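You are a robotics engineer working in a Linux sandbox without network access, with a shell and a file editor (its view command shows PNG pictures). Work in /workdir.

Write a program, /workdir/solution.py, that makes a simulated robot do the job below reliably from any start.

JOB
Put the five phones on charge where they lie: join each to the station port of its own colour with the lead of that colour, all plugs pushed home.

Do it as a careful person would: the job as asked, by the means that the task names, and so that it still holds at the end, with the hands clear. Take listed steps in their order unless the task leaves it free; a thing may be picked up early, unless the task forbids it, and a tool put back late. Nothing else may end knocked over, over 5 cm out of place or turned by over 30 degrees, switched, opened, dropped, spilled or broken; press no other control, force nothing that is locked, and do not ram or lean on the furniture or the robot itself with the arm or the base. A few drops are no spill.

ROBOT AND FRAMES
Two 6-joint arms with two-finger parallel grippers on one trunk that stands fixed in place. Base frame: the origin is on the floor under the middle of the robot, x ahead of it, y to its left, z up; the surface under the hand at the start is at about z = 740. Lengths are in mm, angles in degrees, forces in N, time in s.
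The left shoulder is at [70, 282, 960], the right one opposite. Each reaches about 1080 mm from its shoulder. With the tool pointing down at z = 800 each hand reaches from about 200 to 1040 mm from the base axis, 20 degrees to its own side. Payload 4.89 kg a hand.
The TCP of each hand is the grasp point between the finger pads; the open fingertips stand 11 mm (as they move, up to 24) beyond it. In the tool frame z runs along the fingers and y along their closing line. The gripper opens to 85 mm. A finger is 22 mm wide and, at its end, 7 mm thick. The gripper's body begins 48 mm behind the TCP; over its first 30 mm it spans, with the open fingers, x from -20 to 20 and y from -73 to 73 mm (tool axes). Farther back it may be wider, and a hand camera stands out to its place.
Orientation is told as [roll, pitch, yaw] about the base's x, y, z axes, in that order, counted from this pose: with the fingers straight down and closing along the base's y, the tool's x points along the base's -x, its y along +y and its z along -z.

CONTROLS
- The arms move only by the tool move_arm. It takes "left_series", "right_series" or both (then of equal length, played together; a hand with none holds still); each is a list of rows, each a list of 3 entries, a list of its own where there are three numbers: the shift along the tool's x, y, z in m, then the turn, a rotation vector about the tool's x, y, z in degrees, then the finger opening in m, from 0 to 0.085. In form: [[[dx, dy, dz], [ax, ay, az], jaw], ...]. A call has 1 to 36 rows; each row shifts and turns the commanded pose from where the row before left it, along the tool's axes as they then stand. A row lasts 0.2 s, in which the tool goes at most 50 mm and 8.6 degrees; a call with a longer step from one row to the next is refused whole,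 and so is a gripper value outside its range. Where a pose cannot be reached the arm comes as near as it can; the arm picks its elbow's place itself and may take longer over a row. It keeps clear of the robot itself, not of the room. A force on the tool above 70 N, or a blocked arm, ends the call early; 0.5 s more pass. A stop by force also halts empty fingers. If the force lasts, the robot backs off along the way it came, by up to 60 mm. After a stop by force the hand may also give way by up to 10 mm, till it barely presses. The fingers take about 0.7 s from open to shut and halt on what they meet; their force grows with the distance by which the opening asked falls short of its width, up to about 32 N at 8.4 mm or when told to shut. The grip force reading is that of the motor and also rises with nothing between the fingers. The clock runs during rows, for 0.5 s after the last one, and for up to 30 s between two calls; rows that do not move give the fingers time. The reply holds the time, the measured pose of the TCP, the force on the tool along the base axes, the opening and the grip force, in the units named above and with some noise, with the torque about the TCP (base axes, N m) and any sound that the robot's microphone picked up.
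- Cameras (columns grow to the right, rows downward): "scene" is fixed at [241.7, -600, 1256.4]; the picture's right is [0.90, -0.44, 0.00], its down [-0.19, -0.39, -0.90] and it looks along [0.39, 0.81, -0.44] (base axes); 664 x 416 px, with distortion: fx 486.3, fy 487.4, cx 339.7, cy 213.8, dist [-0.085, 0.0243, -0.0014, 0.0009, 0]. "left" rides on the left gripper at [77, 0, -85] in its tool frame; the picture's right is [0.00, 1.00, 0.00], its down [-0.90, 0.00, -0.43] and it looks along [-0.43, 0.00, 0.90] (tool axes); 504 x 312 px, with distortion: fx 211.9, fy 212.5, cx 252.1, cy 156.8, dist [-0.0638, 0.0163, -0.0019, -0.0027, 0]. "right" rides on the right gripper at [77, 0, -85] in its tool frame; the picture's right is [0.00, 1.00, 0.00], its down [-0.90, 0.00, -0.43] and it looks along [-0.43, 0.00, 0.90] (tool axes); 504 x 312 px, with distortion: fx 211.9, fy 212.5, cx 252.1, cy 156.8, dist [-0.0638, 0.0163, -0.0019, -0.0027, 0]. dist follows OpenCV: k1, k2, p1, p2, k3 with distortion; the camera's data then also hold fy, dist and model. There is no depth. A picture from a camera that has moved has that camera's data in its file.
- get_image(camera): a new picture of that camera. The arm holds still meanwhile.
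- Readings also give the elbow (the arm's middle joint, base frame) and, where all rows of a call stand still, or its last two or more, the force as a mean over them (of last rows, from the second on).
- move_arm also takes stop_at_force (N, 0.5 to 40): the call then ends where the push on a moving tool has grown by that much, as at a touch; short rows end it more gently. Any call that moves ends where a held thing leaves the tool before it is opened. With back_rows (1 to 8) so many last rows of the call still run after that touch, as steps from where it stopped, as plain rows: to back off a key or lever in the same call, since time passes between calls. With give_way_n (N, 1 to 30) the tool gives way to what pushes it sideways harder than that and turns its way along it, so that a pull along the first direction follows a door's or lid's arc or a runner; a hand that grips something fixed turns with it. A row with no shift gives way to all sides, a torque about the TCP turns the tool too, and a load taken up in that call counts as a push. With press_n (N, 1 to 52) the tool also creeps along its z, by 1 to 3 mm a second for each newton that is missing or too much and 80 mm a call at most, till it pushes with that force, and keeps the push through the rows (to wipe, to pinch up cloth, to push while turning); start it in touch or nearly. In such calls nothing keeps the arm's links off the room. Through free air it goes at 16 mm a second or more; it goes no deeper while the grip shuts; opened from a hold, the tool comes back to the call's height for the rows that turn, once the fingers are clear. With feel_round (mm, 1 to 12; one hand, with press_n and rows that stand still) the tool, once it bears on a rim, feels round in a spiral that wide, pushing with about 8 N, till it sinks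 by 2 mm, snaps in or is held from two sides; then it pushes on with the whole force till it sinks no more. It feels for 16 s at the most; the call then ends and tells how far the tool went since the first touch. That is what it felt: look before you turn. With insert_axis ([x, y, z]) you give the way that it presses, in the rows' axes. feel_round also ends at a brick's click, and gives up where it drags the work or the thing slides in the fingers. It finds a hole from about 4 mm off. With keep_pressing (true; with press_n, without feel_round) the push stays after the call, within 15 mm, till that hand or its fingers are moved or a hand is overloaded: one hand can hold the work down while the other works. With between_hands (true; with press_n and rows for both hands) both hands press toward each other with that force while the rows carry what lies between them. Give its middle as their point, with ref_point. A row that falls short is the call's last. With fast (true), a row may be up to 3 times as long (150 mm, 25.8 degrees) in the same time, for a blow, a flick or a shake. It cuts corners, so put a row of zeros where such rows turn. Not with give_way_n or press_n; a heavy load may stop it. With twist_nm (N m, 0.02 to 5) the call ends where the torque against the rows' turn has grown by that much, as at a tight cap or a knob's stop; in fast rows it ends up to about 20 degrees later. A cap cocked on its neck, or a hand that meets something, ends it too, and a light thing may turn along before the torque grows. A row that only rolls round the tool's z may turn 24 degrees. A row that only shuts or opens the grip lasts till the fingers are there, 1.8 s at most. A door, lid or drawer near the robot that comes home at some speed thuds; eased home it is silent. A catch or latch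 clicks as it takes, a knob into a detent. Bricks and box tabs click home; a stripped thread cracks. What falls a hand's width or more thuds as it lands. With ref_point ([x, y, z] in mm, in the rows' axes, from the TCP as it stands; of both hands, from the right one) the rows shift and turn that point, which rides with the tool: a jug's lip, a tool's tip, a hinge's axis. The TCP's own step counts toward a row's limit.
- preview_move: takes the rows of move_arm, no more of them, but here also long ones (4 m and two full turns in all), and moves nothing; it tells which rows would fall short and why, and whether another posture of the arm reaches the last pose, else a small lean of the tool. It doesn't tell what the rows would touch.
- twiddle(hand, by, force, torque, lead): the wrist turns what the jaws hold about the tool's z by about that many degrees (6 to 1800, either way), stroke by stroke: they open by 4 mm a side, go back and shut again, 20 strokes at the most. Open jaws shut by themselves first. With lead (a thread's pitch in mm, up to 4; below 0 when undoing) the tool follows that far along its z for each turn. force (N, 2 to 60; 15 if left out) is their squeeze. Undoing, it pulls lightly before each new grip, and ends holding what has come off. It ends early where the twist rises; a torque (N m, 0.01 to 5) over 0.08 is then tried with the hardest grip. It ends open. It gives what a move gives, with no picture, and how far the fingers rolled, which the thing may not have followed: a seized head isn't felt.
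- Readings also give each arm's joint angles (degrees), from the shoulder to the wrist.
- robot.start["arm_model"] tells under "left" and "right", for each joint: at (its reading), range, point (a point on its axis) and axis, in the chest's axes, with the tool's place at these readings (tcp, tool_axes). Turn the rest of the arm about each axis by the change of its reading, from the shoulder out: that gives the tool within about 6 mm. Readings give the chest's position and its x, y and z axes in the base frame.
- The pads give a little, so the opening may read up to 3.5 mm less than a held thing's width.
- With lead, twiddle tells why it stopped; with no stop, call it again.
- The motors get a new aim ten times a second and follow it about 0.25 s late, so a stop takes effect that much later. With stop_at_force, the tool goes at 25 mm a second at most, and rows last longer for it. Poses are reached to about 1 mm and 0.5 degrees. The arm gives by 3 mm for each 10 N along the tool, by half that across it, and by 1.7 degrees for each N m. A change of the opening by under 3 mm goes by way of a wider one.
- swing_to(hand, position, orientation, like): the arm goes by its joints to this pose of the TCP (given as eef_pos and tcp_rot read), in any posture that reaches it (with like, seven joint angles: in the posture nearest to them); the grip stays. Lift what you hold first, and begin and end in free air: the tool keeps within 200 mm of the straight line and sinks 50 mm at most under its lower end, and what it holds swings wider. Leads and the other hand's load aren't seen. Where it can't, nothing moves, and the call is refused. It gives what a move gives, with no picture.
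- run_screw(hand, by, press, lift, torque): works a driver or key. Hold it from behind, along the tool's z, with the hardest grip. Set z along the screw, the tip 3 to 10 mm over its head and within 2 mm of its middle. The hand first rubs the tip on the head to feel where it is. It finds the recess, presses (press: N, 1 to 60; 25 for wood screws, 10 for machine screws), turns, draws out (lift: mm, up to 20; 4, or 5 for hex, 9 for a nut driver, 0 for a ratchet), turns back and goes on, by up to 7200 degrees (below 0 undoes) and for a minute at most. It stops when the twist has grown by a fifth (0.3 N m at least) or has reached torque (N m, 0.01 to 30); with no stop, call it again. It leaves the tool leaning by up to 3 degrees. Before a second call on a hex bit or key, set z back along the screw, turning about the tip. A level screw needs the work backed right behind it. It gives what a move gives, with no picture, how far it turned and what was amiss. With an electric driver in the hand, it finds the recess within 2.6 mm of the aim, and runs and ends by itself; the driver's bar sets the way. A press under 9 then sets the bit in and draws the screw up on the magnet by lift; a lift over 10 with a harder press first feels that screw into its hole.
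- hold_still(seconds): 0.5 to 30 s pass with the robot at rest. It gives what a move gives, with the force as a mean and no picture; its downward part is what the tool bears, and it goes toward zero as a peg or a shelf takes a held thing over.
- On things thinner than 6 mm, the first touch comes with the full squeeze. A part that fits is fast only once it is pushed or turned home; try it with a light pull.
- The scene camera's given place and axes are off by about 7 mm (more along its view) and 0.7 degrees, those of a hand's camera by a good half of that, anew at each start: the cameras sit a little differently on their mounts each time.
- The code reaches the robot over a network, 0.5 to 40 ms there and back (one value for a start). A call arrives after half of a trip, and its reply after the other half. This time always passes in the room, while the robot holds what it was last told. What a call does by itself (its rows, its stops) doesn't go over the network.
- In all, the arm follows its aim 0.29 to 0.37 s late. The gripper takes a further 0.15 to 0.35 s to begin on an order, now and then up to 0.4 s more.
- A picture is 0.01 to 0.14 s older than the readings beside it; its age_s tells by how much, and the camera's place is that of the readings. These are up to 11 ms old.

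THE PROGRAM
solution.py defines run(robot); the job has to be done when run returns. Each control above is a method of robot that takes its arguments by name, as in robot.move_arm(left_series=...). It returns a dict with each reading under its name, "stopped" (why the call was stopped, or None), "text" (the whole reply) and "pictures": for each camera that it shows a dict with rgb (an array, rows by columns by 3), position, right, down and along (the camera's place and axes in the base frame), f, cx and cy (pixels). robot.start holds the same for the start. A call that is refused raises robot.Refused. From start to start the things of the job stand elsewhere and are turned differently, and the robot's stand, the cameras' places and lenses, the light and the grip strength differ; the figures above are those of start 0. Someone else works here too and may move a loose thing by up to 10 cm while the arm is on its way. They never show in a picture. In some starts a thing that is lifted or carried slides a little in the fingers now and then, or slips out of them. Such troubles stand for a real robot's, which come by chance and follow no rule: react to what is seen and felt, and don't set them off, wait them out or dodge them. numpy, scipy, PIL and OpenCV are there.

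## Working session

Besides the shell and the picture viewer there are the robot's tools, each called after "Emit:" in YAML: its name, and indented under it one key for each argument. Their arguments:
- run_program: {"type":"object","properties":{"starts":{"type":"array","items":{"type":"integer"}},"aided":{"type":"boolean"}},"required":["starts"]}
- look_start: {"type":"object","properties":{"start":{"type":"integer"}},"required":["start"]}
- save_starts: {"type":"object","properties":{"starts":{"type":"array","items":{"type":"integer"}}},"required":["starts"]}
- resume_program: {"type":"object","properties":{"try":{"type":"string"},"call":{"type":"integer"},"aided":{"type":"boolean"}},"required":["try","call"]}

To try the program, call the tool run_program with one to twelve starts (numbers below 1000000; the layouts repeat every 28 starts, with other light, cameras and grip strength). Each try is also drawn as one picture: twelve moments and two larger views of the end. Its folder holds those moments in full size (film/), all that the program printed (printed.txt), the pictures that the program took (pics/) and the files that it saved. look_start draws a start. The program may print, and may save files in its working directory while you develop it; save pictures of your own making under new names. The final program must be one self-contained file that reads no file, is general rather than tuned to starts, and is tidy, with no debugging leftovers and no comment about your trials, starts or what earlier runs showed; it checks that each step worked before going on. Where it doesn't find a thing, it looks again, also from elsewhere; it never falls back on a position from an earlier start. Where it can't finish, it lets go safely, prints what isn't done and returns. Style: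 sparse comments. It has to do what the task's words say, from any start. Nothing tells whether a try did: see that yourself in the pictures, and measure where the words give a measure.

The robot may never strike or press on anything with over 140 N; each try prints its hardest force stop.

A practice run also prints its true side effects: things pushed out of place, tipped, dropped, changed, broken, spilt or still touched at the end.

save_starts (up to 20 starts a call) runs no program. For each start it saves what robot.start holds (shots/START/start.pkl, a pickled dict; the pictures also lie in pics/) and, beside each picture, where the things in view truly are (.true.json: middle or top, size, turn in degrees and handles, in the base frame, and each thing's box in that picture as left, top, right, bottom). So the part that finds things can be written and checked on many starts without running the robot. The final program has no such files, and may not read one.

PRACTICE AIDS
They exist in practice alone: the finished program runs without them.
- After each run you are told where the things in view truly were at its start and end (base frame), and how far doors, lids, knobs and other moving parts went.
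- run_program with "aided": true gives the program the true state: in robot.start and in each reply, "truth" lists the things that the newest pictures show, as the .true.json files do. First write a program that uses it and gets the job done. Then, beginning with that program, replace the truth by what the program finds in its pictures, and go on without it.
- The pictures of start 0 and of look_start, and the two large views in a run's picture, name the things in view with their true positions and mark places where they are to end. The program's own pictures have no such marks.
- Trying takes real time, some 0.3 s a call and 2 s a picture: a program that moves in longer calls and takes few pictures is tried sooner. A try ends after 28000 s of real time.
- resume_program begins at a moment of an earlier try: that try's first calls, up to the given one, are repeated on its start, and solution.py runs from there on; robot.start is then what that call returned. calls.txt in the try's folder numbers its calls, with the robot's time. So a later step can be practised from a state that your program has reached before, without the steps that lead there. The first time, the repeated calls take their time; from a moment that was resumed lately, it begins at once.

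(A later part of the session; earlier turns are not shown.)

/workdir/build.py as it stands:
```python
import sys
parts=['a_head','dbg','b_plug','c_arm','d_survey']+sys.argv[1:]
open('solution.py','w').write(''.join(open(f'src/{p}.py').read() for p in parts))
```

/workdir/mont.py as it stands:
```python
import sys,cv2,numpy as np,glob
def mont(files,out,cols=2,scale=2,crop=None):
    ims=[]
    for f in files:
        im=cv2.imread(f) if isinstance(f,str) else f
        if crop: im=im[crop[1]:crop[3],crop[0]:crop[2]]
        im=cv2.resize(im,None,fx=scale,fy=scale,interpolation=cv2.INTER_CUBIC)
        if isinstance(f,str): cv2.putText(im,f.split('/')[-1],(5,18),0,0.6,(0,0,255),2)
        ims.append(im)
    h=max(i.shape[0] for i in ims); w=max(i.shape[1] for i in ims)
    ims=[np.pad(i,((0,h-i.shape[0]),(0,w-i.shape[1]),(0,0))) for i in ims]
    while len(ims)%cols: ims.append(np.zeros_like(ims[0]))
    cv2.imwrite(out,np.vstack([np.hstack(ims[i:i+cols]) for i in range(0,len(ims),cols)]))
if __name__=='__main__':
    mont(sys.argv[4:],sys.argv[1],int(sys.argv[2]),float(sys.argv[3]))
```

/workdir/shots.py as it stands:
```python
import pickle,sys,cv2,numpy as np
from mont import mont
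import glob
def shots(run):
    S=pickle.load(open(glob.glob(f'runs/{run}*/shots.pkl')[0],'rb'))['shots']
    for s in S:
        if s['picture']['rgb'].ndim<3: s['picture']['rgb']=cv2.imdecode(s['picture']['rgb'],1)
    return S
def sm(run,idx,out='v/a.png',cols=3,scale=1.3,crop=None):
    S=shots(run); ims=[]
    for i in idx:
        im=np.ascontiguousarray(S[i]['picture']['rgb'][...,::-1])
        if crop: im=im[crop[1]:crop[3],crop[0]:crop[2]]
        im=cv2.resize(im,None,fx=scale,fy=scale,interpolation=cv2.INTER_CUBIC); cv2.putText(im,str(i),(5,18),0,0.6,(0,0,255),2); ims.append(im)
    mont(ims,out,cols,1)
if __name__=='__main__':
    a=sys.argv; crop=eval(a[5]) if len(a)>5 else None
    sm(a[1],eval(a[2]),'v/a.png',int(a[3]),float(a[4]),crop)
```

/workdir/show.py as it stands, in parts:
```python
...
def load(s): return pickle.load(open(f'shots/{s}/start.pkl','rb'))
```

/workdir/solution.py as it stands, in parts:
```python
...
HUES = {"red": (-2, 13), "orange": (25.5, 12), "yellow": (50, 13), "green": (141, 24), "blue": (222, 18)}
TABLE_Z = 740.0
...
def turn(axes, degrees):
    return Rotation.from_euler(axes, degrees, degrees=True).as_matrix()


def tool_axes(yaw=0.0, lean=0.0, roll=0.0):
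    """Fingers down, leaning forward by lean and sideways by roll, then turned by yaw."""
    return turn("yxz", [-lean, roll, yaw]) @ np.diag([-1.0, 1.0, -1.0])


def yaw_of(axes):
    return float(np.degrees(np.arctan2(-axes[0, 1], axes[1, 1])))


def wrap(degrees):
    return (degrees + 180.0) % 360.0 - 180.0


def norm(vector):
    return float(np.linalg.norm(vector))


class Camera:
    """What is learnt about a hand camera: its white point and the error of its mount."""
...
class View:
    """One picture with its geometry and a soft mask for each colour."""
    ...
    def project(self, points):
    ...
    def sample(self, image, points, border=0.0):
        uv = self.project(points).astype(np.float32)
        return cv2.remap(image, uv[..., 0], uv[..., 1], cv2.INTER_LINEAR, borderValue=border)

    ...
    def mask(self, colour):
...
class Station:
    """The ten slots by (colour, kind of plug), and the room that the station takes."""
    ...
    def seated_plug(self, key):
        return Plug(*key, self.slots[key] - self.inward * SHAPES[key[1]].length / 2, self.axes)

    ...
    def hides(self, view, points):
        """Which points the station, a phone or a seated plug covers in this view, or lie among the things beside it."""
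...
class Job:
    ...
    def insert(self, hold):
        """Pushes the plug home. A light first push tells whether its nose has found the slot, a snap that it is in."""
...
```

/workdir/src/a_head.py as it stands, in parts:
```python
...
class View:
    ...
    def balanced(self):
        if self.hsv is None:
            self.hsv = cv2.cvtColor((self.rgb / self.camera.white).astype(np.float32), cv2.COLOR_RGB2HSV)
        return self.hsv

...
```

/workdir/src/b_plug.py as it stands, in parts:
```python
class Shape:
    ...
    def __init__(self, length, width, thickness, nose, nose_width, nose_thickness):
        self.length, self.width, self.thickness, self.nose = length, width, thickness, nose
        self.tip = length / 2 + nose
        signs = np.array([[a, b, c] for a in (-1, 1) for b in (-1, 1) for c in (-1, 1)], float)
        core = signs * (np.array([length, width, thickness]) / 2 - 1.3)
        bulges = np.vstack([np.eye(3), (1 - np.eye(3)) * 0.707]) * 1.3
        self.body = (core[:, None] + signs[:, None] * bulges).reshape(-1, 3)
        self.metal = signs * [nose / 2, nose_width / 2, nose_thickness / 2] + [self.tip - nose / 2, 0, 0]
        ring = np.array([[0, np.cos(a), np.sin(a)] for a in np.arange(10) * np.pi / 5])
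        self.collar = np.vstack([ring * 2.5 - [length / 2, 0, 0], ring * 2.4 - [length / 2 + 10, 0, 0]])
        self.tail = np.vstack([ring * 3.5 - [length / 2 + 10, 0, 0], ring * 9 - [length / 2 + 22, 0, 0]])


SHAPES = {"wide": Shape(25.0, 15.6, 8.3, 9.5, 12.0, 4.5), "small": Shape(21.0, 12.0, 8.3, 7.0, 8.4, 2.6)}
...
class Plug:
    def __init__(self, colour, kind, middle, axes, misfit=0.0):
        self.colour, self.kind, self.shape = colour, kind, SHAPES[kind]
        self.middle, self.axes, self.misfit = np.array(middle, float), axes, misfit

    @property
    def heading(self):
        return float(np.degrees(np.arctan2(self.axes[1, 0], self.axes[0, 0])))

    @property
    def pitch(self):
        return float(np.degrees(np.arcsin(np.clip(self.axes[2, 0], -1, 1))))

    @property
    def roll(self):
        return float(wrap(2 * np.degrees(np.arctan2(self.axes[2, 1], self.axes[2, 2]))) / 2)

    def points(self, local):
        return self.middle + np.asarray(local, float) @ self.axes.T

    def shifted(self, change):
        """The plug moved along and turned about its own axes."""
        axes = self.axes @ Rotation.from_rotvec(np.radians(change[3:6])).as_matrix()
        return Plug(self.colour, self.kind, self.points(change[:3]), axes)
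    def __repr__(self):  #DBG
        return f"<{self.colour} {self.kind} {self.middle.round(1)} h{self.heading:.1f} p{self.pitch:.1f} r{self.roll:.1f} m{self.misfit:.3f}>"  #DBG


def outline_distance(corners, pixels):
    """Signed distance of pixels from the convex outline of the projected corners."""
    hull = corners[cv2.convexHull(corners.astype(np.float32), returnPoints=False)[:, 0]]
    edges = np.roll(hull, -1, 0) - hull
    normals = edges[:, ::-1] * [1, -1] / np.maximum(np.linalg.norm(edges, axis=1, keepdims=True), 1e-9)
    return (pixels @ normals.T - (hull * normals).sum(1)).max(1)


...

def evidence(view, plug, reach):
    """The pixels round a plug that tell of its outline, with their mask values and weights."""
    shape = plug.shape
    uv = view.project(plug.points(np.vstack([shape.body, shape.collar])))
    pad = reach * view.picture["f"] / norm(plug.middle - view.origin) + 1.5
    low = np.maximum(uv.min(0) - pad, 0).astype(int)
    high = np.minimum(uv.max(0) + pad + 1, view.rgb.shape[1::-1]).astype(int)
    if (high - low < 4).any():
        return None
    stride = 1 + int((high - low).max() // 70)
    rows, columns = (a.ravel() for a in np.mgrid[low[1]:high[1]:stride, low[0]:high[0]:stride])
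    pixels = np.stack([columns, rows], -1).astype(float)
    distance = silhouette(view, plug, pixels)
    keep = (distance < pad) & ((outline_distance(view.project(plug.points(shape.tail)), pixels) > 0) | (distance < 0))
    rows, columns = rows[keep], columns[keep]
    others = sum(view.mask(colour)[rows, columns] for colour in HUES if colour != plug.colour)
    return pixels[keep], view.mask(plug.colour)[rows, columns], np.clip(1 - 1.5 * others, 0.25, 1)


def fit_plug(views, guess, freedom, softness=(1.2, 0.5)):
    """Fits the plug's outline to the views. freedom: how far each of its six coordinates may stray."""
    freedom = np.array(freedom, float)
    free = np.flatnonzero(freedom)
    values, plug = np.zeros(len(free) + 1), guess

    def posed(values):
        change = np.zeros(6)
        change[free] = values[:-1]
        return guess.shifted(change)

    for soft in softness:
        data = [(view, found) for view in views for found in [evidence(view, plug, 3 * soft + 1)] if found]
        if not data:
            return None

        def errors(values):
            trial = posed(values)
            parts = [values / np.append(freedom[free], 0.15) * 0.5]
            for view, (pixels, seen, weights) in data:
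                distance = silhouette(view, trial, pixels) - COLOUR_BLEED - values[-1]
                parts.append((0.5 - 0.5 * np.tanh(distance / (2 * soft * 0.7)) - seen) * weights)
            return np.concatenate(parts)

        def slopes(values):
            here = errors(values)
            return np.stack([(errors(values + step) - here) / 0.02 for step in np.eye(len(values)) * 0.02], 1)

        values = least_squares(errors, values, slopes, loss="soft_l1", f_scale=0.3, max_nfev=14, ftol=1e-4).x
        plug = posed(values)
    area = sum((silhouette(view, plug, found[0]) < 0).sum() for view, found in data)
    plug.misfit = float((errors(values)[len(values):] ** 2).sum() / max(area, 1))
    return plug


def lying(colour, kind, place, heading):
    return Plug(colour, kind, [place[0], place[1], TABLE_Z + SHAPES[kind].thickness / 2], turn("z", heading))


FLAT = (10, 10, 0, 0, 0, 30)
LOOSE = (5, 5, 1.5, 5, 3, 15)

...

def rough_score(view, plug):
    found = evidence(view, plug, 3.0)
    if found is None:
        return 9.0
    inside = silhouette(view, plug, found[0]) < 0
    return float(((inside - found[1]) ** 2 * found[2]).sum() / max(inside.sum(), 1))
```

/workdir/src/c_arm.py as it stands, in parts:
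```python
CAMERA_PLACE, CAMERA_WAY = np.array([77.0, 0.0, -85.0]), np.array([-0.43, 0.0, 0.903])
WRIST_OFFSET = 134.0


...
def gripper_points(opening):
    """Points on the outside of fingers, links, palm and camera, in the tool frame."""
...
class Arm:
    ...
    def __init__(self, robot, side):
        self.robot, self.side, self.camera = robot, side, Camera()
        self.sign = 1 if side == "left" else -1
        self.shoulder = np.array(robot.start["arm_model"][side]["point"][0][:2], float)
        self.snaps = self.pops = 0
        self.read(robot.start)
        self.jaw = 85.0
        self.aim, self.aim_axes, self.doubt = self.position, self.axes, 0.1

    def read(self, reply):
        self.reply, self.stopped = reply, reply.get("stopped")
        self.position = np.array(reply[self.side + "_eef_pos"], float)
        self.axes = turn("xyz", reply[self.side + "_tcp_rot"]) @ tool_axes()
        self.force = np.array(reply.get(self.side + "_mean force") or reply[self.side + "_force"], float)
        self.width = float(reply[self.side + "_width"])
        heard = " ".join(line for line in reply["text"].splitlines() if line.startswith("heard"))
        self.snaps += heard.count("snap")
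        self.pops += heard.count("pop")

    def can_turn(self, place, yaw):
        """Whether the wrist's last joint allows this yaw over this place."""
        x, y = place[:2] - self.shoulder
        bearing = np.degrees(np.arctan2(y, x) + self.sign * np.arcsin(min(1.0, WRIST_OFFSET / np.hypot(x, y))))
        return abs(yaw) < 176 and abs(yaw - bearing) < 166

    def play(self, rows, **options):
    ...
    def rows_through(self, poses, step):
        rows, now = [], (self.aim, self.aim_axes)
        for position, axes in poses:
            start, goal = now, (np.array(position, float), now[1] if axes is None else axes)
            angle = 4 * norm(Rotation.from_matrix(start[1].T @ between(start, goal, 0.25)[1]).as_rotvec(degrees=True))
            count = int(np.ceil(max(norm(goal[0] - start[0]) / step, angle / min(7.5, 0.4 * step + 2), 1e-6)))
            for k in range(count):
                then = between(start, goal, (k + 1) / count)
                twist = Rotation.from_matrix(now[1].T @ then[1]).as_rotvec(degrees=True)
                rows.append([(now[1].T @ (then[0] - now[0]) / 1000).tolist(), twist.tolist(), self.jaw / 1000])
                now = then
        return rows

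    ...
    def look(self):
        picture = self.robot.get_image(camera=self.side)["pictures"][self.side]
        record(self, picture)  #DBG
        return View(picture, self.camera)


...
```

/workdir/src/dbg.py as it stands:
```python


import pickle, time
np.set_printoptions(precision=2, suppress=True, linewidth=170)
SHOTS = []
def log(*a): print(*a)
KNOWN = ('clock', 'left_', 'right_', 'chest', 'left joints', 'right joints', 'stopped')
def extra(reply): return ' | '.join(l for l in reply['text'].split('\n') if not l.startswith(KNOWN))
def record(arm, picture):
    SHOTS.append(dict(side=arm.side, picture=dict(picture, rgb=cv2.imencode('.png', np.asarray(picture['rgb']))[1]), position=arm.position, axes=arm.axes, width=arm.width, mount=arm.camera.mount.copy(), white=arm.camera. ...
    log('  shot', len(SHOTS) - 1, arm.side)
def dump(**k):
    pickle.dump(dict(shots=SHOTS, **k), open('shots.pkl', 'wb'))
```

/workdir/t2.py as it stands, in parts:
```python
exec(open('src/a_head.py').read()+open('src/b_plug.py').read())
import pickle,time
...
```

View /workdir/v/a.png

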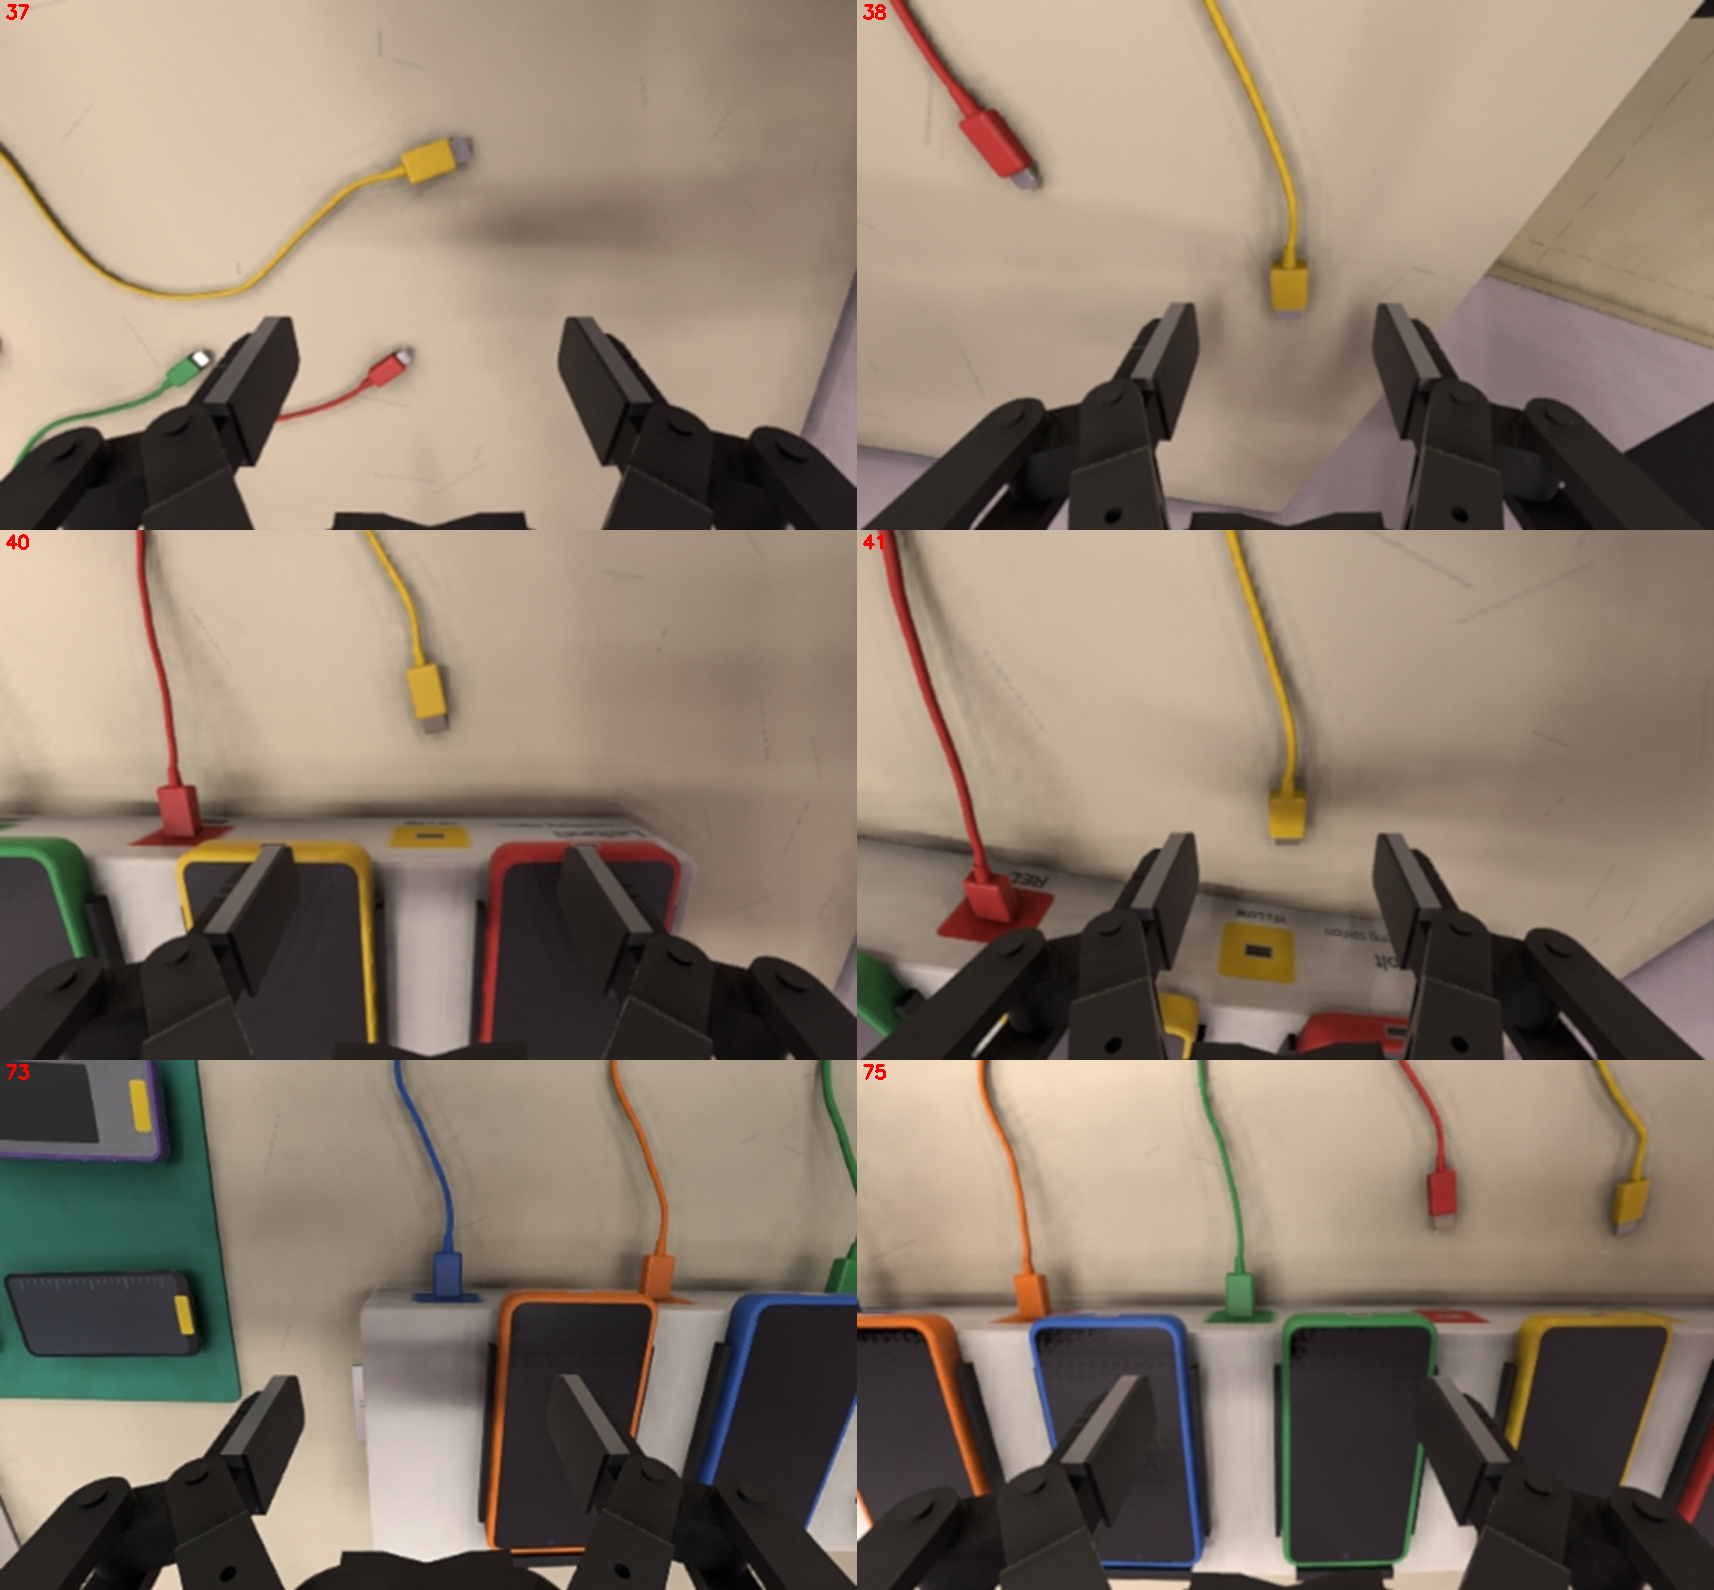

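```bash
cd /workdir; cp -r src src_011; python3 - <<'EOF'
import re
def sub(path, old, new, count=1):
    s=open(path).read()
    assert s.count(old)>=1, (path, old)
    if count==1: assert s.count(old)==1, (path, old, s.count(old))
    open(path,'w').write(s.replace(old,new))
p='src/b_plug.py'
sub(p,'''        self.tail = np.vstack([ring * 3.5 - [length / 2 + 10, 0, 0], ring * 9 - [length / 2 + 22, 0, 0]])
''','''        self.tail = np.vstack([ring * 3.5 - [length / 2 + 10, 0, 0], ring * 9 - [length / 2 + 22, 0, 0]])
        self.front = np.array([[x, y, thickness / 2] for x in (8 - length / 2, 45) for y in (-25, 25)])
''')
sub(p,'''    def points(self, local):
''','''    @property
    def over_table(self):
        return float(self.points(np.vstack([self.shape.body, self.shape.metal]))[:, 2].min() - TABLE_Z)

    def points(self, local):
''')
sub(p,'def evidence(view, plug, reach):','def evidence(view, plug, reach, rear_only=False):')
sub(p,'''    rows, columns = rows[keep], columns[keep]
''','''    if rear_only:
        keep &= outline_distance(view.project(plug.points(shape.front)), pixels) > 0
    rows, columns = rows[keep], columns[keep]
''')
sub(p,'def fit_plug(views, guess, freedom, softness=(1.2, 0.5)):','def fit_plug(views, guess, freedom, softness=(1.2, 0.5), resting=False, rear_only=False):')
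sub(p,'evidence(view, plug, 3 * soft + 1)]','evidence(view, plug, 3 * soft + 1, rear_only)]')
sub(p,'''            parts = [values / np.append(freedom[free], 0.15) * 0.5]
''','''            parts = [values / np.append(freedom[free], 0.15) * 0.5, np.full(30, resting * trial.over_table)]
''')
sub(p,'errors(values)[len(values):] ** 2','errors(values)[len(values) + 30:] ** 2')
sub(p,'''def rough_score(view, plug):
    found = evidence(view, plug, 3.0)
''','''def rough_score(view, plug):
    found = evidence(view, plug, 3.0)
''')

p='src/c_arm.py'
sub(p,'''WRIST_OFFSET = 134.0
''','''# The wrist lies behind the TCP, beside the plane of the arm's links, at the end of one short link.
WRIST_BACK, WRIST_OFFSET, WRIST_LINK = 242.0, 134.0, 100.0
ARM_SPAN = 804.0
CROSSING = 175.0
''')
sub(p,'''np.array(robot.start["arm_model"][side]["point"][0][:2], float)''','''np.add(robot.start["arm_model"][side]["point"][0], robot.start["chest position"])''')
sub(p,'''        heard = " ".join(line for line in reply["text"].splitlines() if line.startswith("heard"))
        self.snaps += heard.count("snap")
        self.pops += heard.count("pop")

    def can_turn(self, place, yaw):
        """Whether the wrist's last joint allows this yaw over this place."""
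        x, y = place[:2] - self.shoulder
        bearing = np.degrees(np.arctan2(y, x) + self.sign * np.arcsin(min(1.0, WRIST_OFFSET / np.hypot(x, y))))
        return abs(yaw) < 176 and abs(yaw - bearing) < 166
''','''        self.listen(reply)

    def listen(self, reply):
        heard = " ".join(line for line in reply["text"].splitlines() if line.startswith("heard"))
        self.snaps += heard.count("snap")
        self.pops += heard.count("pop")

    def bearing(self, place):
        x, y, _ = place - self.shoulder
        return np.degrees(np.arctan2(y, x) + self.sign * np.arcsin(min(1.0, WRIST_OFFSET / np.hypot(x, y))))

    def can_turn(self, place, yaw):
        """Whether the wrist's last joint allows this yaw over this place."""
        return abs(yaw) < 176 and abs(yaw - self.bearing(place)) < 166

    def stretch(self, position, axes):
        wrist = position - axes[:, 2] * WRIST_BACK
        plane = turn("z", self.bearing(wrist))
        link = np.cross(axes[:, 2], plane[:, 1])
        return norm(((wrist - link / norm(link) * WRIST_LINK - self.shoulder) @ plane)[[0, 2]])

    def within_reach(self, position, axes):
        """The nearest place that the arm reaches while it keeps clear of the other, parked one."""
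        position = np.array(position, float)
        position[1] = self.sign * max(self.sign * position[1], -CROSSING)
        for _ in range(3):
            way = (self.shoulder - position) * [1, 1, 0]
            position += way / norm(way) * max(0.0, self.stretch(position, axes) - ARM_SPAN)
        return position
''')
sub(p,'''            start, goal = now, (np.array(position, float), now[1] if axes is None else axes)
''','''            axes = now[1] if axes is None else axes
            start, goal = now, (self.within_reach(position, axes), axes)
''')
sub(p,'''        picture = self.robot.get_image(camera=self.side)["pictures"][self.side]
        record(self, picture)  #DBG
        return View(picture, self.camera)
''','''        reply = self.robot.get_image(camera=self.side)
        self.listen(reply)
        record(self, reply["pictures"][self.side], reply)  #DBG
        return View(reply["pictures"][self.side], self.camera)
''')
p='src/dbg.py'
sub(p,'def record(arm, picture):','def record(arm, picture, reply):')
sub(p,"log('  shot', len(SHOTS) - 1, arm.side)","log('  shot', len(SHOTS) - 1, arm.side, ' '.join(l for l in reply['text'].split('\\n') if l.startswith('heard')))")
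EOF
cat > src/e_grasp.py <<'EOF'


FINGER_HALF, FINGER_THICKNESS, FINGER_REACH = 11.0, 7.0, 24.0
GRIP_BEHIND = {"wide": 8.0, "small": 3.5}
GRIP_LEANS = {"wide": (10, 15), "small": (4, 10, 15)}
STEEPEST = 24.0


class Grasp:
    """A way to take a plug: lean of the tool, how far the fingers stay behind the body's front, room beside it."""

    def __init__(self, plug, lean, behind, room, reverse=False, fit_to_insert=False):
        self.plug, self.options = plug, (lean, behind, room, reverse, fit_to_insert)
        self.fit_to_insert = fit_to_insert and abs(plug.pitch) < STEEPEST
        self.pitch = plug.pitch if self.fit_to_insert else 0.0
        roll = np.radians(plug.roll)
        self.span = plug.shape.width * abs(np.cos(roll)) + plug.shape.thickness * abs(np.sin(roll))
        self.opening = self.span + 2 * room
        self.axes = tool_axes(plug.heading + 180 * reverse, lean + self.pitch)
        self.flat = turn("z", plug.heading)
        frame = self.flat @ turn("y", -self.pitch)
        corners = np.array([[x, 0, FINGER_REACH] for x in (-FINGER_HALF, FINGER_HALF)]) @ self.axes.T
        ahead, _, heights = (corners @ frame).T
        front = plug.shape.length / 2 * np.cos(np.radians(plug.pitch - self.pitch)) - behind
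        self.stretch = (front - np.ptp(ahead), front)
        self.position = plug.middle + frame @ [front - ahead.max(), 0, -4.5 - heights.min()]
        self.position[2] = max(self.position[2], TABLE_Z + 0.8 - corners[:, 2].min())

    def renewed(self, plug):
        return Grasp(plug, *self.options)

    def above(self, distance):
        return self.position - self.axes[:, 2] * distance

    def clearance(self, station):
        points = gripper_points(self.opening) @ self.axes.T
        return min(station.clearance(self.above(distance) + points) for distance in (0, 12, 24, 36))

    def clutter(self, view, station):
        """Area (mm2) of lead that lies where the fingers go down and shut, in a view from straight above."""
        plug = self.plug
        along = np.arange(self.stretch[0] - 1.5, self.stretch[1] + 1.5, 0.5)
        side = np.arange(-self.opening / 2 - FINGER_THICKNESS - 0.5, self.opening / 2 + FINGER_THICKNESS + 0.6, 0.5)
        grid = plug.middle + along[:, None, None] * self.flat[:, 0] + side[None, :, None] * self.flat[:, 1]
        foreign = sum(view.sample(view.mask(colour), grid) for colour in HUES if colour != plug.colour)
        own = view.sample(view.mask(plug.colour), grid) * (np.abs(side) > self.span / 2 + 2.5)
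        return float((((foreign + own) > 0.6) & ~station.hides(view, grid)).sum() * 0.25)


def plan_grasp(arm, plug, view, station):
    """The best grasp and the clutter in its way. One that is not fit to insert only serves to lay the plug better."""
    choices = []
    for reverse in (False, True):
        if not arm.can_turn(plug.middle, wrap(plug.heading + 180 * reverse)):
            continue
        for room in (4.5, 2.5):
            for lean in () if reverse else GRIP_LEANS[plug.kind]:
                for more in (0, 3):
                    grasp = Grasp(plug, lean, GRIP_BEHIND[plug.kind] + more, room, fit_to_insert=True)
                    choices.append((0.1 * lean + 0.3 * more + (room < 4), grasp))
            for lean in (0, 15, 30, 42, -15):
                for behind in (2, -8, 10, 16, plug.shape.length + 1):
                    cost = 14 + 0.1 * abs(lean) + 0.35 * abs(behind - 2) + (room < 4) + 2 * reverse
                    choices.append((cost, Grasp(plug, lean, behind, room, reverse)))
    best = (np.inf, None, 0.0)
    for cost, grasp in sorted(choices, key=lambda choice: choice[0]):
        if cost >= best[0]:
            break
        clutter = grasp.clutter(view, station)
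        if cost + 1.5 * clutter < best[0] and grasp.clearance(station) > 2.0:
            best = (cost + 1.5 * clutter, grasp, clutter)
    return best[1:]


def measure_plug(views, guess):
    """A plug's pose from two views, or None. It may lie flat, rest on its nose or lie on a cable."""
    plug = fit_plug(views, guess, LOOSE)
    log("close", plug, "over %.1f" % (plug.over_table if plug else 0))  #DBG
    if plug is None or plug.misfit > 0.12:
        return None
    if plug.over_table > 2.0 or abs(plug.roll) > 15:
        return plug
    flat = lying(plug.colour, plug.kind, plug.middle, plug.heading)
    plug = fit_plug(views, flat.shifted([0, 0, plug.middle[2] - flat.middle[2], 0, -plug.pitch, 0]), TILTED, (0.5,), resting=True)
    log("resting", plug)  #DBG
    return plug if abs(plug.pitch) > 4.5 else fit_plug(views, flat, FLAT, (0.5,))


def seating_gap(view, home):
    """How far a plug stands out from its seated place, or None if it is not in its slot."""
    shape = home.shape
    strips = np.array([[[x, sign * (shape.width / 2 - 2), shape.thickness / 2] for sign in (-1, 0, 1)]
                       for x in np.arange(-shape.length / 2 - shape.nose - 6, shape.length / 2 - 6, 0.5)])
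    filled = view.sample(view.mask(home.colour), home.points(strips)).min(1) > 0.4
    runs = np.flatnonzero(np.convolve(filled, np.ones(20), "valid") > 17)
    if not len(runs):
        return None
    guess = home.shifted([strips[runs[0], 0, 0] + 1.5 + shape.length / 2, 0, 0, 0, 0, 0])
    plug = fit_plug([view], guess, (5, 2, 0, 0, 0, 0), rear_only=True)
    offset = (plug.middle - home.middle) @ home.axes
    log("    gap", home.colour, home.kind, offset, "%.3f" % plug.misfit)  #DBG
    return -offset[0] if -offset[0] < shape.nose + 1 and abs(offset[1]) < 3.5 else None


class Hold:
    """A plug's pose in the tool frame; it is sound if known well enough to find a slot."""

    def __init__(self, arm, plug, sound):
        self.arm, self.key, self.shape, self.sound = arm, (plug.colour, plug.kind), plug.shape, sound
        self.middle, self.axes = arm.axes.T @ (plug.middle - arm.position), arm.axes.T @ plug.axes
        self.width = arm.width
        self.forward = abs(wrap(yaw_of(arm.axes) - plug.heading)) < 90

    def plug(self):
        return Plug(*self.key, self.arm.position + self.arm.axes @ self.middle, self.arm.axes @ self.axes)

    def pose(self, middle, heading):
        """The hand's pose that brings the plug there, level."""
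        axes = turn("z", heading) @ self.axes.T
        return middle - axes @ self.middle, axes

    def lost(self):
        return self.arm.width < self.width - 2.5 or self.arm.width < 1.5
EOF
sed -i 's/^LOOSE = (5, 5, 1.5, 5, 3, 15)/TILTED = (5, 5, 3, 0, 8, 15)\nLOOSE = (5, 5, 1.5, 5, 3, 15)/' src/b_plug.py
python3 build.py e_grasp f_job
cat > off.py <<'EOF'
from solution import *
from shots import shots
import re,glob
def view_of(s):
    c=Camera(); c.white=s['white']; c.mount=s['mount']; return View(s['picture'],c)
def station_of(run):
    slots={}
    for l in open(glob.glob(f'runs/{run}*/printed.txt')[0]):
        m=re.match(r"\s+slot \('(\w+)', '(\w+)'\) \[(.*)\] (\d+)",l)
        if m and int(m[4])>=2: slots.setdefault((m[1],m[2]),[]).append((np.array(m[3].split(),float),int(m[4])**2))
    return Station({k:np.average([p for p,_ in v],0,[w for _,w in v]) for k,v in slots.items()})
def closes(run):
    """(overhead idx, close idx, plug) for each grasp"""
    out=[];last=None;pend=None
    for l in open(glob.glob(f'runs/{run}*/printed.txt')[0]):
        m=re.match(r"\s+shot (\d+)",l)
        if m:
            if pend: out.append((last,int(m[1]),pend)); pend=None
            last=int(m[1])
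        if l.startswith('==='): pend=None
        m=re.match(r"grasp <(\w+) (\w+) \[(.*)\] h(\S+)",l)
        if m: pend=lying(m[1],m[2],np.array(m[3].split(),float),float(m[4]))
    return out
EOF
cat > /tmp/t1.py <<'EOF'
import sys; sys.path.insert(0,'/workdir')
from off import *
for run in ('011_start27',):
    S=shots(run); st=station_of(run)
    C=closes(run)
    for a,b,p in C[:10]+C[-5:]:
        t=time.time(); r=measure_plug([view_of(S[a]),view_of(S[b])],p); print('   =>',r,'%.2fs'%(time.time()-t))
    for i in (73,74,75,len(S)-3,len(S)-2,len(S)-1):
        v=view_of(S[i]); print(i,v.origin)
        for k in st.slots:
            if abs(st.slots[k][1]-v.origin[1])<140: print('      ',k,seating_gap(v,st.seated_plug(k)))
EOF
python3 /tmp/t1.py
```

```text
close <orange wide [727.5 -10.5 745.1] h-29.4 p-2.4 r-0.6 m0.013> over 0.4
resting <orange wide [727.6 -10.5 745. ] h-29.4 p-4.0 r0.0 m0.013>
   => <orange wide [727.8 -10.7 744.2] h-29.4 p0.0 r0.0 m0.016> 0.82s
close <blue wide [ 780.2 -139.9  744. ] h30.1 p-1.9 r-0.0 m0.011> over -0.5
resting <blue wide [ 780.1 -140.   744.3] h30.1 p-1.3 r0.0 m0.012>
   => <blue wide [ 780.2 -139.9  744.2] h30.1 p0.0 r0.0 m0.013> 0.66s
close <yellow wide [812.8 174.7 745.7] h-22.9 p-1.5 r-1.2 m0.014> over 1.1
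resting <yellow wide [813.1 174.7 745.1] h-22.8 p-4.7 r0.0 m0.017>
   => <yellow wide [813.1 174.7 745.1] h-22.8 p-4.7 r0.0 m0.017> 0.35s
close <green wide [744.6 210.7 745.4] h-5.9 p-3.3 r0.9 m0.027> over 0.5
resting <green wide [744.6 210.7 745.4] h-5.9 p-6.2 r-0.0 m0.027>
   => <green wide [744.6 210.7 745.4] h-5.9 p-6.2 r-0.0 m0.027> 0.40s
close <red wide [679.9 322.6 745. ] h-29.6 p-3.7 r-1.1 m0.011> over 0.1
resting <red wide [680.  322.7 745. ] h-29.5 p-4.5 r0.0 m0.011>
   => <red wide [680.2 322.5 744.2] h-29.5 p0.0 r0.0 m0.015> 0.47s
close <yellow wide [486.2 373.9 745.4] h109.1 p-9.3 r0.7 m0.013> over -0.5
resting <yellow wide [486.3 373.7 745.9] h109.2 p-9.4 r0.0 m0.013>
   => <yellow wide [486.3 373.7 745.9] h109.2 p-9.4 r0.0 m0.013> 0.58s
close <yellow wide [799.8 340.6 746.5] h12.9 p-9.1 r-0.8 m0.010> over 0.6
resting <yellow wide [799.8 340.6 746.5] h13.1 p-11.2 r0.0 m0.009>
   => <yellow wide [799.8 340.6 746.5] h13.1 p-11.2 r0.0 m0.009> 0.59s
close <yellow wide [799.3 341.1 747.1] h13.7 p-10.5 r-0.7 m0.011> over 0.8
resting <yellow wide [799.3 341.2 747. ] h13.8 p-12.6 r0.0 m0.010>
   => <yellow wide [799.3 341.2 747. ] h13.8 p-12.6 r0.0 m0.010> 0.54s
close <yellow wide [798.9 341.4 746.7] h12.6 p-11.3 r-0.5 m0.012> over 0.1
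resting <yellow wide [798.9 341.4 746.9] h12.8 p-12.5 r0.0 m0.010>
   => <yellow wide [798.9 341.4 746.9] h12.8 p-12.5 r0.0 m0.010> 0.52s
close <yellow wide [799.3 341.1 746.6] h14.4 p-12.6 r-0.4 m0.013> over -0.4
resting <yellow wide [799.3 341.1 747. ] h14.5 p-12.8 r0.0 m0.011>
   => <yellow wide [799.3 341.1 747. ] h14.5 p-12.8 r0.0 m0.011> 0.55s
close <red small [484.4 374.3 745.3] h83.7 p-2.0 r-6.3 m0.024> over 0.3
resting <red small [484.4 374.3 745.4] h84.0 p-7.6 r0.0 m0.027>
   => <red small [484.4 374.3 745.4] h84.0 p-7.6 r0.0 m0.027> 0.46s
close <green small [608.1 210.  744.7] h124.5 p-1.6 r-1.5 m0.015> over 0.1
resting <green small [608.  210.  744.6] h124.5 p-2.9 r0.0 m0.016>
   => <green small [607.9 210.2 744.2] h124.7 p0.0 r0.0 m0.017> 0.58s
close <orange small [602.3  85.7 745.3] h128.6 p-3.9 r0.5 m0.026> over 0.4
resting <orange small [602.3  85.7 745.3] h128.6 p-7.0 r-0.0 m0.025>
   => <orange small [602.3  85.7 745.3] h128.6 p-7.0 r-0.0 m0.025> 0.51s
close <blue small [617.6 -34.  745.9] h121.5 p-4.2 r-1.8 m0.020> over 1.0
resting <blue small [617.4 -33.8 745.4] h121.5 p-7.8 r-0.0 m0.021>
   => <blue small [617.4 -33.8 745.4] h121.5 p-7.8 r-0.0 m0.021> 0.53s
close <blue small [656.3 -67.  744.9] h101.8 p-0.5 r0.9 m0.021> over 0.6
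resting <blue small [656.3 -66.9 744.5] h101.8 p-1.9 r-0.0 m0.022>
   => <blue small [656.3 -66.8 744.2] h101.9 p0.0 r0.0 m0.023> 0.49s
73 [ 830.13 -166.47  977.35]
    gap blue wide [-0.27  0.02  0.  ] 0.017
       ('blue', 'wide') 0.2666037261468364
    gap orange wide [-0.42 -0.53  0.  ] 0.011
       ('orange', 'wide') 0.41528664812920263
       ('orange', 'small') None
74 [ 829.52 -161.48  976.96]
    gap blue wide [-0.37  0.1   0.  ] 0.014
       ('blue', 'wide') 0.3707052933998065
    gap orange wide [-0.54 -0.49  0.  ] 0.012
       ('orange', 'wide') 0.5377381930836289
       ('orange', 'small') None
75 [816.56 119.8  978.31]
       ('green', 'small') None
    gap green wide [ 0.21 -0.06  0.  ] 0.043
       ('green', 'wide') -0.20638389147911784
       ('red', 'wide') None
       ('blue', 'small') None
124 [808.52 -49.27 964.23]
    gap blue wide [-0.36  0.22  0.  ] 0.018
       ('blue', 'wide') 0.3587319440938239
    gap orange wide [-0.51 -0.33  0.  ] 0.013
       ('orange', 'wide') 0.5067849561602219
    gap blue small [1.12 0.61 0.  ] 0.013
       ('blue', 'small') -1.1184028709640876
    gap orange small [-0.43  1.05  0.  ] 0.023
       ('orange', 'small') 0.4338742949672766
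125 [807.82 -47.98 964.33]
    gap blue wide [-0.46  0.22  0.  ] 0.016
       ('blue', 'wide') 0.4587060928102516
    gap orange wide [-0.48 -0.32  0.  ] 0.014
       ('orange', 'wide') 0.4830643030318958
    gap blue small [1.12 0.64 0.  ] 0.015
       ('blue', 'small') -1.1197393899296817
    gap orange small [-0.29  0.97  0.  ] 0.021
       ('orange', 'small') 0.2866445555027554
126 [826.15 144.2  974.6 ]
       ('green', 'small') None
    gap green wide [ 0.17 -0.29  0.  ] 0.041
       ('green', 'wide') -0.16875575411394217
       ('red', 'wide') None
       ('yellow', 'small') None
    gap blue small [1.49 0.05 0.  ] 0.017
       ('blue', 'small') -1.4922597330010088
```

```bash
cd /workdir; python3 shots.py 011_start27 "[126,125]" 1 3 "(100,60,400,200)"; cat > /tmp/t2.py <<'EOF'
import sys; sys.path.insert(0,'/workdir')
from off import *
S=shots('011_start27'); st=station_of('011_start27')
v=view_of(S[126]); home=st.seated_plug(('green','small')); print(home, v.camera.white)
shape=home.shape
strips = np.array([[[x, sign * (shape.width / 2 - 2), shape.thickness / 2] for sign in (-1, 0, 1)] for x in np.arange(-shape.length / 2 - shape.nose - 6, shape.length / 2 - 6, 1.0)])
print(v.sample(v.mask('green'), home.points(strips)).T)
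print(v.sample(v.balanced(), home.points(strips))[:,1].T)
EOF
python3 /tmp/t2.py
```

```text
<green small [833.7 156.1 808.9] h-0.0 p-0.0 r0.0 m0.000> [1.12 1.   0.88]
[[0.   0.   0.   0.   0.   0.   0.   0.   0.   0.   0.   0.   0.   0.   0.   0.   0.   0.   0.   0.   0.   0.   0.   0.   0.   0.   0.   0.01]
 [0.95 0.93 0.88 0.84 0.81 0.76 0.72 0.67 0.59 0.57 0.58 0.57 0.56 0.57 0.6  0.66 0.72 0.79 0.89 0.96 1.   1.   1.   1.   1.   1.   1.   1.  ]
 [0.   0.   0.   0.   0.   0.   0.   0.   0.   0.   0.   0.   0.   0.   0.   0.   0.   0.   0.   0.   0.   0.   0.   0.   0.   0.   0.   0.  ]]
[[139.04 137.66 137.76 137.85 136.69 136.2  134.65 135.48 134.83 134.53 133.45 134.08 134.68 133.56 134.54 134.41 134.99 135.39 137.88 138.98 139.82 140.31 141.31
  141.68 141.73 141.05 141.6  141.62]
 [  0.49   0.47   0.46   0.44   0.43   0.41   0.4    0.38   0.35   0.35   0.35   0.35   0.34   0.35   0.36   0.38   0.4    0.42   0.46   0.49   0.52   0.53   0.54
    0.54   0.53   0.54   0.54   0.54]
 [119.79 118.59 117.95 116.25 114.23 114.76 113.62 112.56 114.14 112.44 110.59 111.68 109.75 109.98 109.69 110.98 112.04 114.52 116.21 120.82 125.78 130.04 130.63
  128.57 129.12 128.54 124.7  122.91]]
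```

View /workdir/v/a.png

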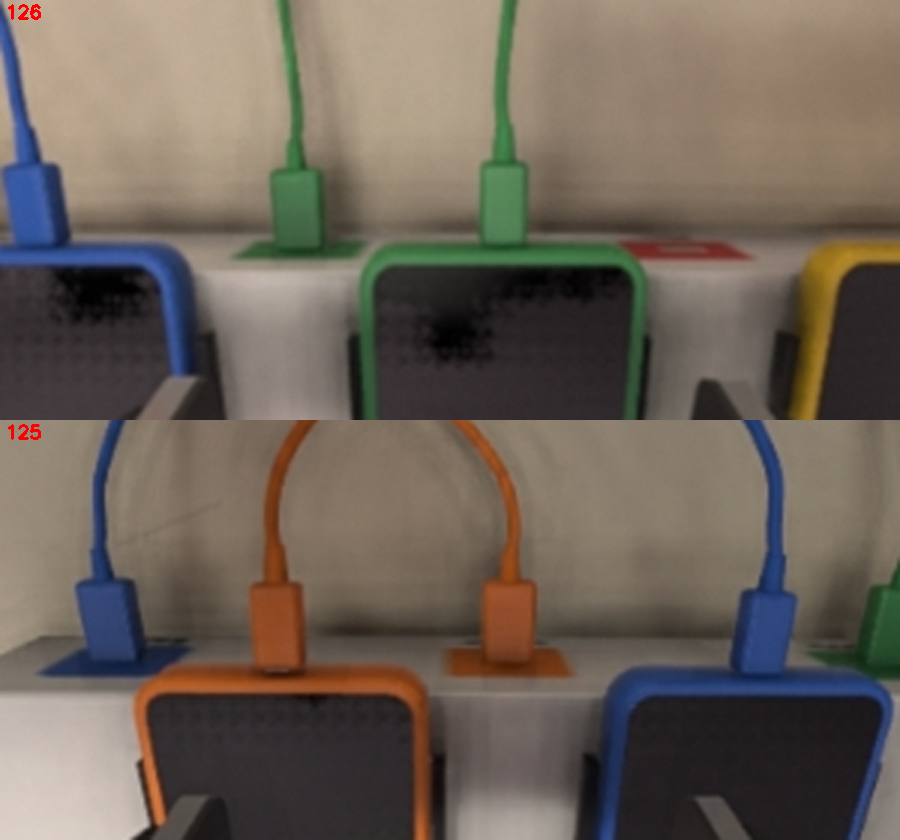

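```bash
cd /workdir; grep -n -A32 "=== finish ('orange', 'small')" runs/011_start27/printed.txt | cut -c1-190;  grep -n -A26 "=== finish ('green', 'small')" runs/011_start27/printed.txt | cut -c1-190 | tail -14; python3 -c "
import json; d=json.load(open('shots/3/pics/000_scene.true.json')); print(json.dumps(d)[:1800])"
```

```text
734:=== finish ('orange', 'small') 0 t 1000
735-  l 11 rows  -> [ 500.9  399.  1027.5] [0.1, -0.8, -0.1] F[-0.1 -0.2 -0.1] w85.1 t1002.5  
736-  r 7 rows  -> [847.7 -67.3 853.5] [0.2, -31.0, 0.0] F[ 0.1 -0.2  0.2] w84.8 t1004.6  
737-  shot 113 right
738-phone ('orange', 'small') [859.38 -92.12 808.31] [859.56 -91.95 808.31]
739-  r 9 rows  -> [663.4  72.7 845.5] [-0.2, 11.0, 0.0] F[ 0.5 -0.1 -0.3] w84.8 t1007.1  
740-  shot 114 right
741-    spot <orange small [602.5  86.1 744.2] h129.0 p0.0 r0.0 m0.013> [0.073, 0.116, 0.013, 0.239]
742-grasp <orange small [602.5  86.1 744.2] h129.0 p0.0 r0.0 m0.013> (4, 3.5, 4.5, False, True) 0.0
743-  r 22 rows  -> [608.8  80.9 802. ] [-0.1, -4.2, 128.9] F[ 0.6  1.1 -0.4] w59.8 t1012.9  
744-  shot 115 right
745-close <orange small [602.3  85.7 745.3] h128.6 p-3.9 r0.5 m0.026>
746-  r 7 rows  -> [607.7  81.5 784.7] [0.3, -4.0, 128.5] F[ 0.13  0.04 -0.18] w21.2 t1015.3  
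747-  r 4 rows {'stop_at_force': 4} -> [606.8  82.  764.9] [0.3, -4.0, 128.5] F[ 0.  -0.6  0.5] w21.2 t1016.8  
748-  r 3 rows  -> [606.9  82.  765. ] [0.3, -4.0, 128.5] F[0.24 0.01 0.2 ] w12.9 t1018.4  
749-gripped 12.9 short -0.5
750-  shot 116 right
751-in hand [-0.09  1.07  0.  ] 0.016624867073882024
752-  r 22 rows  -> [811.7 -92.5 858.4] [0.2, -4.1, 0.3] F[-0.5  0.4  0.6] w12.9 t1023.5  
753-  r 3 rows  -> [822.3 -92.9 829.1] [0.2, -4.1, -0.3] F[-0.1  0.5  0. ] w12.9 t1024.8  
754-  r 6 rows  -> [834.3 -93.3 829.4] [0.2, -4.1, -0.2] F[-0.03 -0.06 -0.05] w12.9 t1026.6  
755-  r 7 rows {'press_n': 7} -> [838.2 -92.5 828.2] [0.2, -3.6, -0.2] F[-4.23 -0.14 -1.14] w12.9 t1028.7  
756-    nose [ 2.24  0.26 -1.13]
757-  r 8 rows {'press_n': 15} -> [841.3 -92.5 828.4] [0.3, -3.4, -0.1] F[-11.51   0.15  -0.26] w12.9 t1030.9  
758-    nose [ 5.26  0.34 -1.01]
759-  r 8 rows {'press_n': 19} -> [843.4 -92.1 828.8] [0.1, -2.9, -0.2] F[-16.37  -0.63   0.92] w12.9 t1033.2  heard: snap
760-    nose [ 7.18  0.62 -0.82]
761-  r 2 rows  -> [843.3 -92.2 828.9] [0.2, -2.8, -0.2] F[ 0.    0.12 -0.09] w19.7 t1034.8  
762-  r 3 rows  -> [845.7 -93.5 874.4] [0.3, -3.9, -0.2] F[-0.5  0.4 -0.2] w19.7 t1036.1  
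763-=== finish ('blue', 'small') 0 t 1036
764-  r 5 rows  -> [811.7  32.  867.4] [0.1, -32.6, -0.1] F[-0.3 -0.5  0.6] w85.1 t1037.7  
765-  shot 117 right
766-phone ('blue', 'small') [858.74  31.63 808.29] [859.06  32.05 808.29]
718-  l 3 rows  -> [610.6 205.4 765.2] [0.2, -4.1, 124.5] F[0.07 0.1  0.17] w12.5 t980.5  
719-gripped 12.5 short -0.3
720-  shot 112 left
721-in hand [-0.19  0.64  0.  ] 0.0379870780893036
722-  l 21 rows  -> [812.3 155.  858.5] [0.1, -4.4, 0.2] F[-0.1  0.2  0. ] w12.8 t985.5  
723-  l 2 rows  -> [822.4 155.7 829.8] [0.2, -3.9, 0.1] F[0. 0. 0.] w12.8 t986.6  
724-  l 7 rows  -> [835.  155.  829.8] [0.2, -3.9, 0.2] F[ 0.16 -0.42 -0.14] w12.8 t988.6  
725-  l 2 rows  -> [834.1 155.5 829.9] [0.2, -3.9, 0.2] F[ 1.   0.7 -0.3] w12.8 t989.7  
726-  l 7 rows {'press_n': 7} -> [839.7 155.8 829.7] [0.2, -3.7, 0.1] F[-3.62  0.39  0.17] w12.8 t991.7  
727-    nose [ 2.88  0.26 -0.44]
728-  l 8 rows {'press_n': 15} -> [845.3 155.7 829.7] [0.3, -3.4, 0.1] F[-8.6   0.88  0.8 ] w12.8 t993.9  heard: snap
729-    nose [ 8.37  0.21 -0.56]
730-  l 8 rows {'press_n': 15} -> [845.5 155.7 829.8] [0.3, -3.2, 0.1] F[-14.13   1.09   1.6 ] w12.5 t996.2  
731-    nose [ 8.5   0.21 -0.54]
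{"time_s": 0.0, "things": [{"name": "red charging lead", "centre": [686.0, 284.0, 742.0], "corners": [[755.0, 295.0, 744.0], [738.0, 346.0, 744.0], [635.0, 284.0, 742.0], [654.0, 239.0, 742.0]], "top_z": 744.0, "box": [296, 246, 350, 268]}, {"name": "small red plug", "centre": [753.0, 355.0, 744.0], "size": [13.0, 9.0, 38.0], "yaw": -59.0, "tilt": 90, "foot_top_z": [740.0, 749.0], "box": [335, 242, 348, 248]}, {"name": "wide red plug", "centre": [772.0, 306.0, 744.0], "size": [16.0, 9.0, 44.0], "yaw": -59.0, "tilt": 90, "foot_top_z": [740.0, 749.0], "box": [349, 247, 364, 255]}, {"name": "green charging lead", "centre": [675.0, 178.0, 742.0], "corners": [[749.0, 169.0, 744.0], [739.0, 203.0, 744.0], [625.0, 193.0, 742.0], [635.0, 143.0, 742.0]], "top_z": 744.0, "box": [299, 268, 365, 289]}, {"name": "small green plug", "centre": [757.0, 203.0, 744.0], "size": [13.0, 9.0, 38.0], "yaw": -91.0, "tilt": 90, "foot_top_z": [740.0, 749.0], "box": [354, 265, 373, 271]}, {"name": "wide green plug", "centre": [770.0, 172.0, 744.0], "size": [16.0, 9.0, 44.0], "yaw": -83.0, "tilt": 90, "foot_top_z": [740.0, 749.0], "box": [365, 269, 385, 277]}, {"name": "yellow charging lead", "centre": [692.0, 75.0, 742.0], "corners": [[768.0, 89.0, 744.0], [653.0, 106.0, 742.0], [646.0, 49.0, 742.0], [755.0, 37.0, 744.0]], "top_z": 744.0, "box": [319, 289, 392, 311]}, {"name": "small yellow plug", "centre": [786.0, 86.0, 744.0], "size": [13.0, 9.0, 38.0], "yaw": -100.0, "tilt": 90, "foot_top_z": [740.0, 749.0], "box": [388, 286, 409, 292]}, {"name": "wide yellow plug", "centre": [776.0, 33.0, 744.0], "size": [16.0, 9.0, 44.0], "yaw": -100.0, "tilt": 90, "foot_top_z": [740.0, 749.0], "box": [391, 298, 417, 306]}, {"name": "orange charging lead", "centre": [637.0, -55.0, 742.0], "corners": [[709.0,
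```

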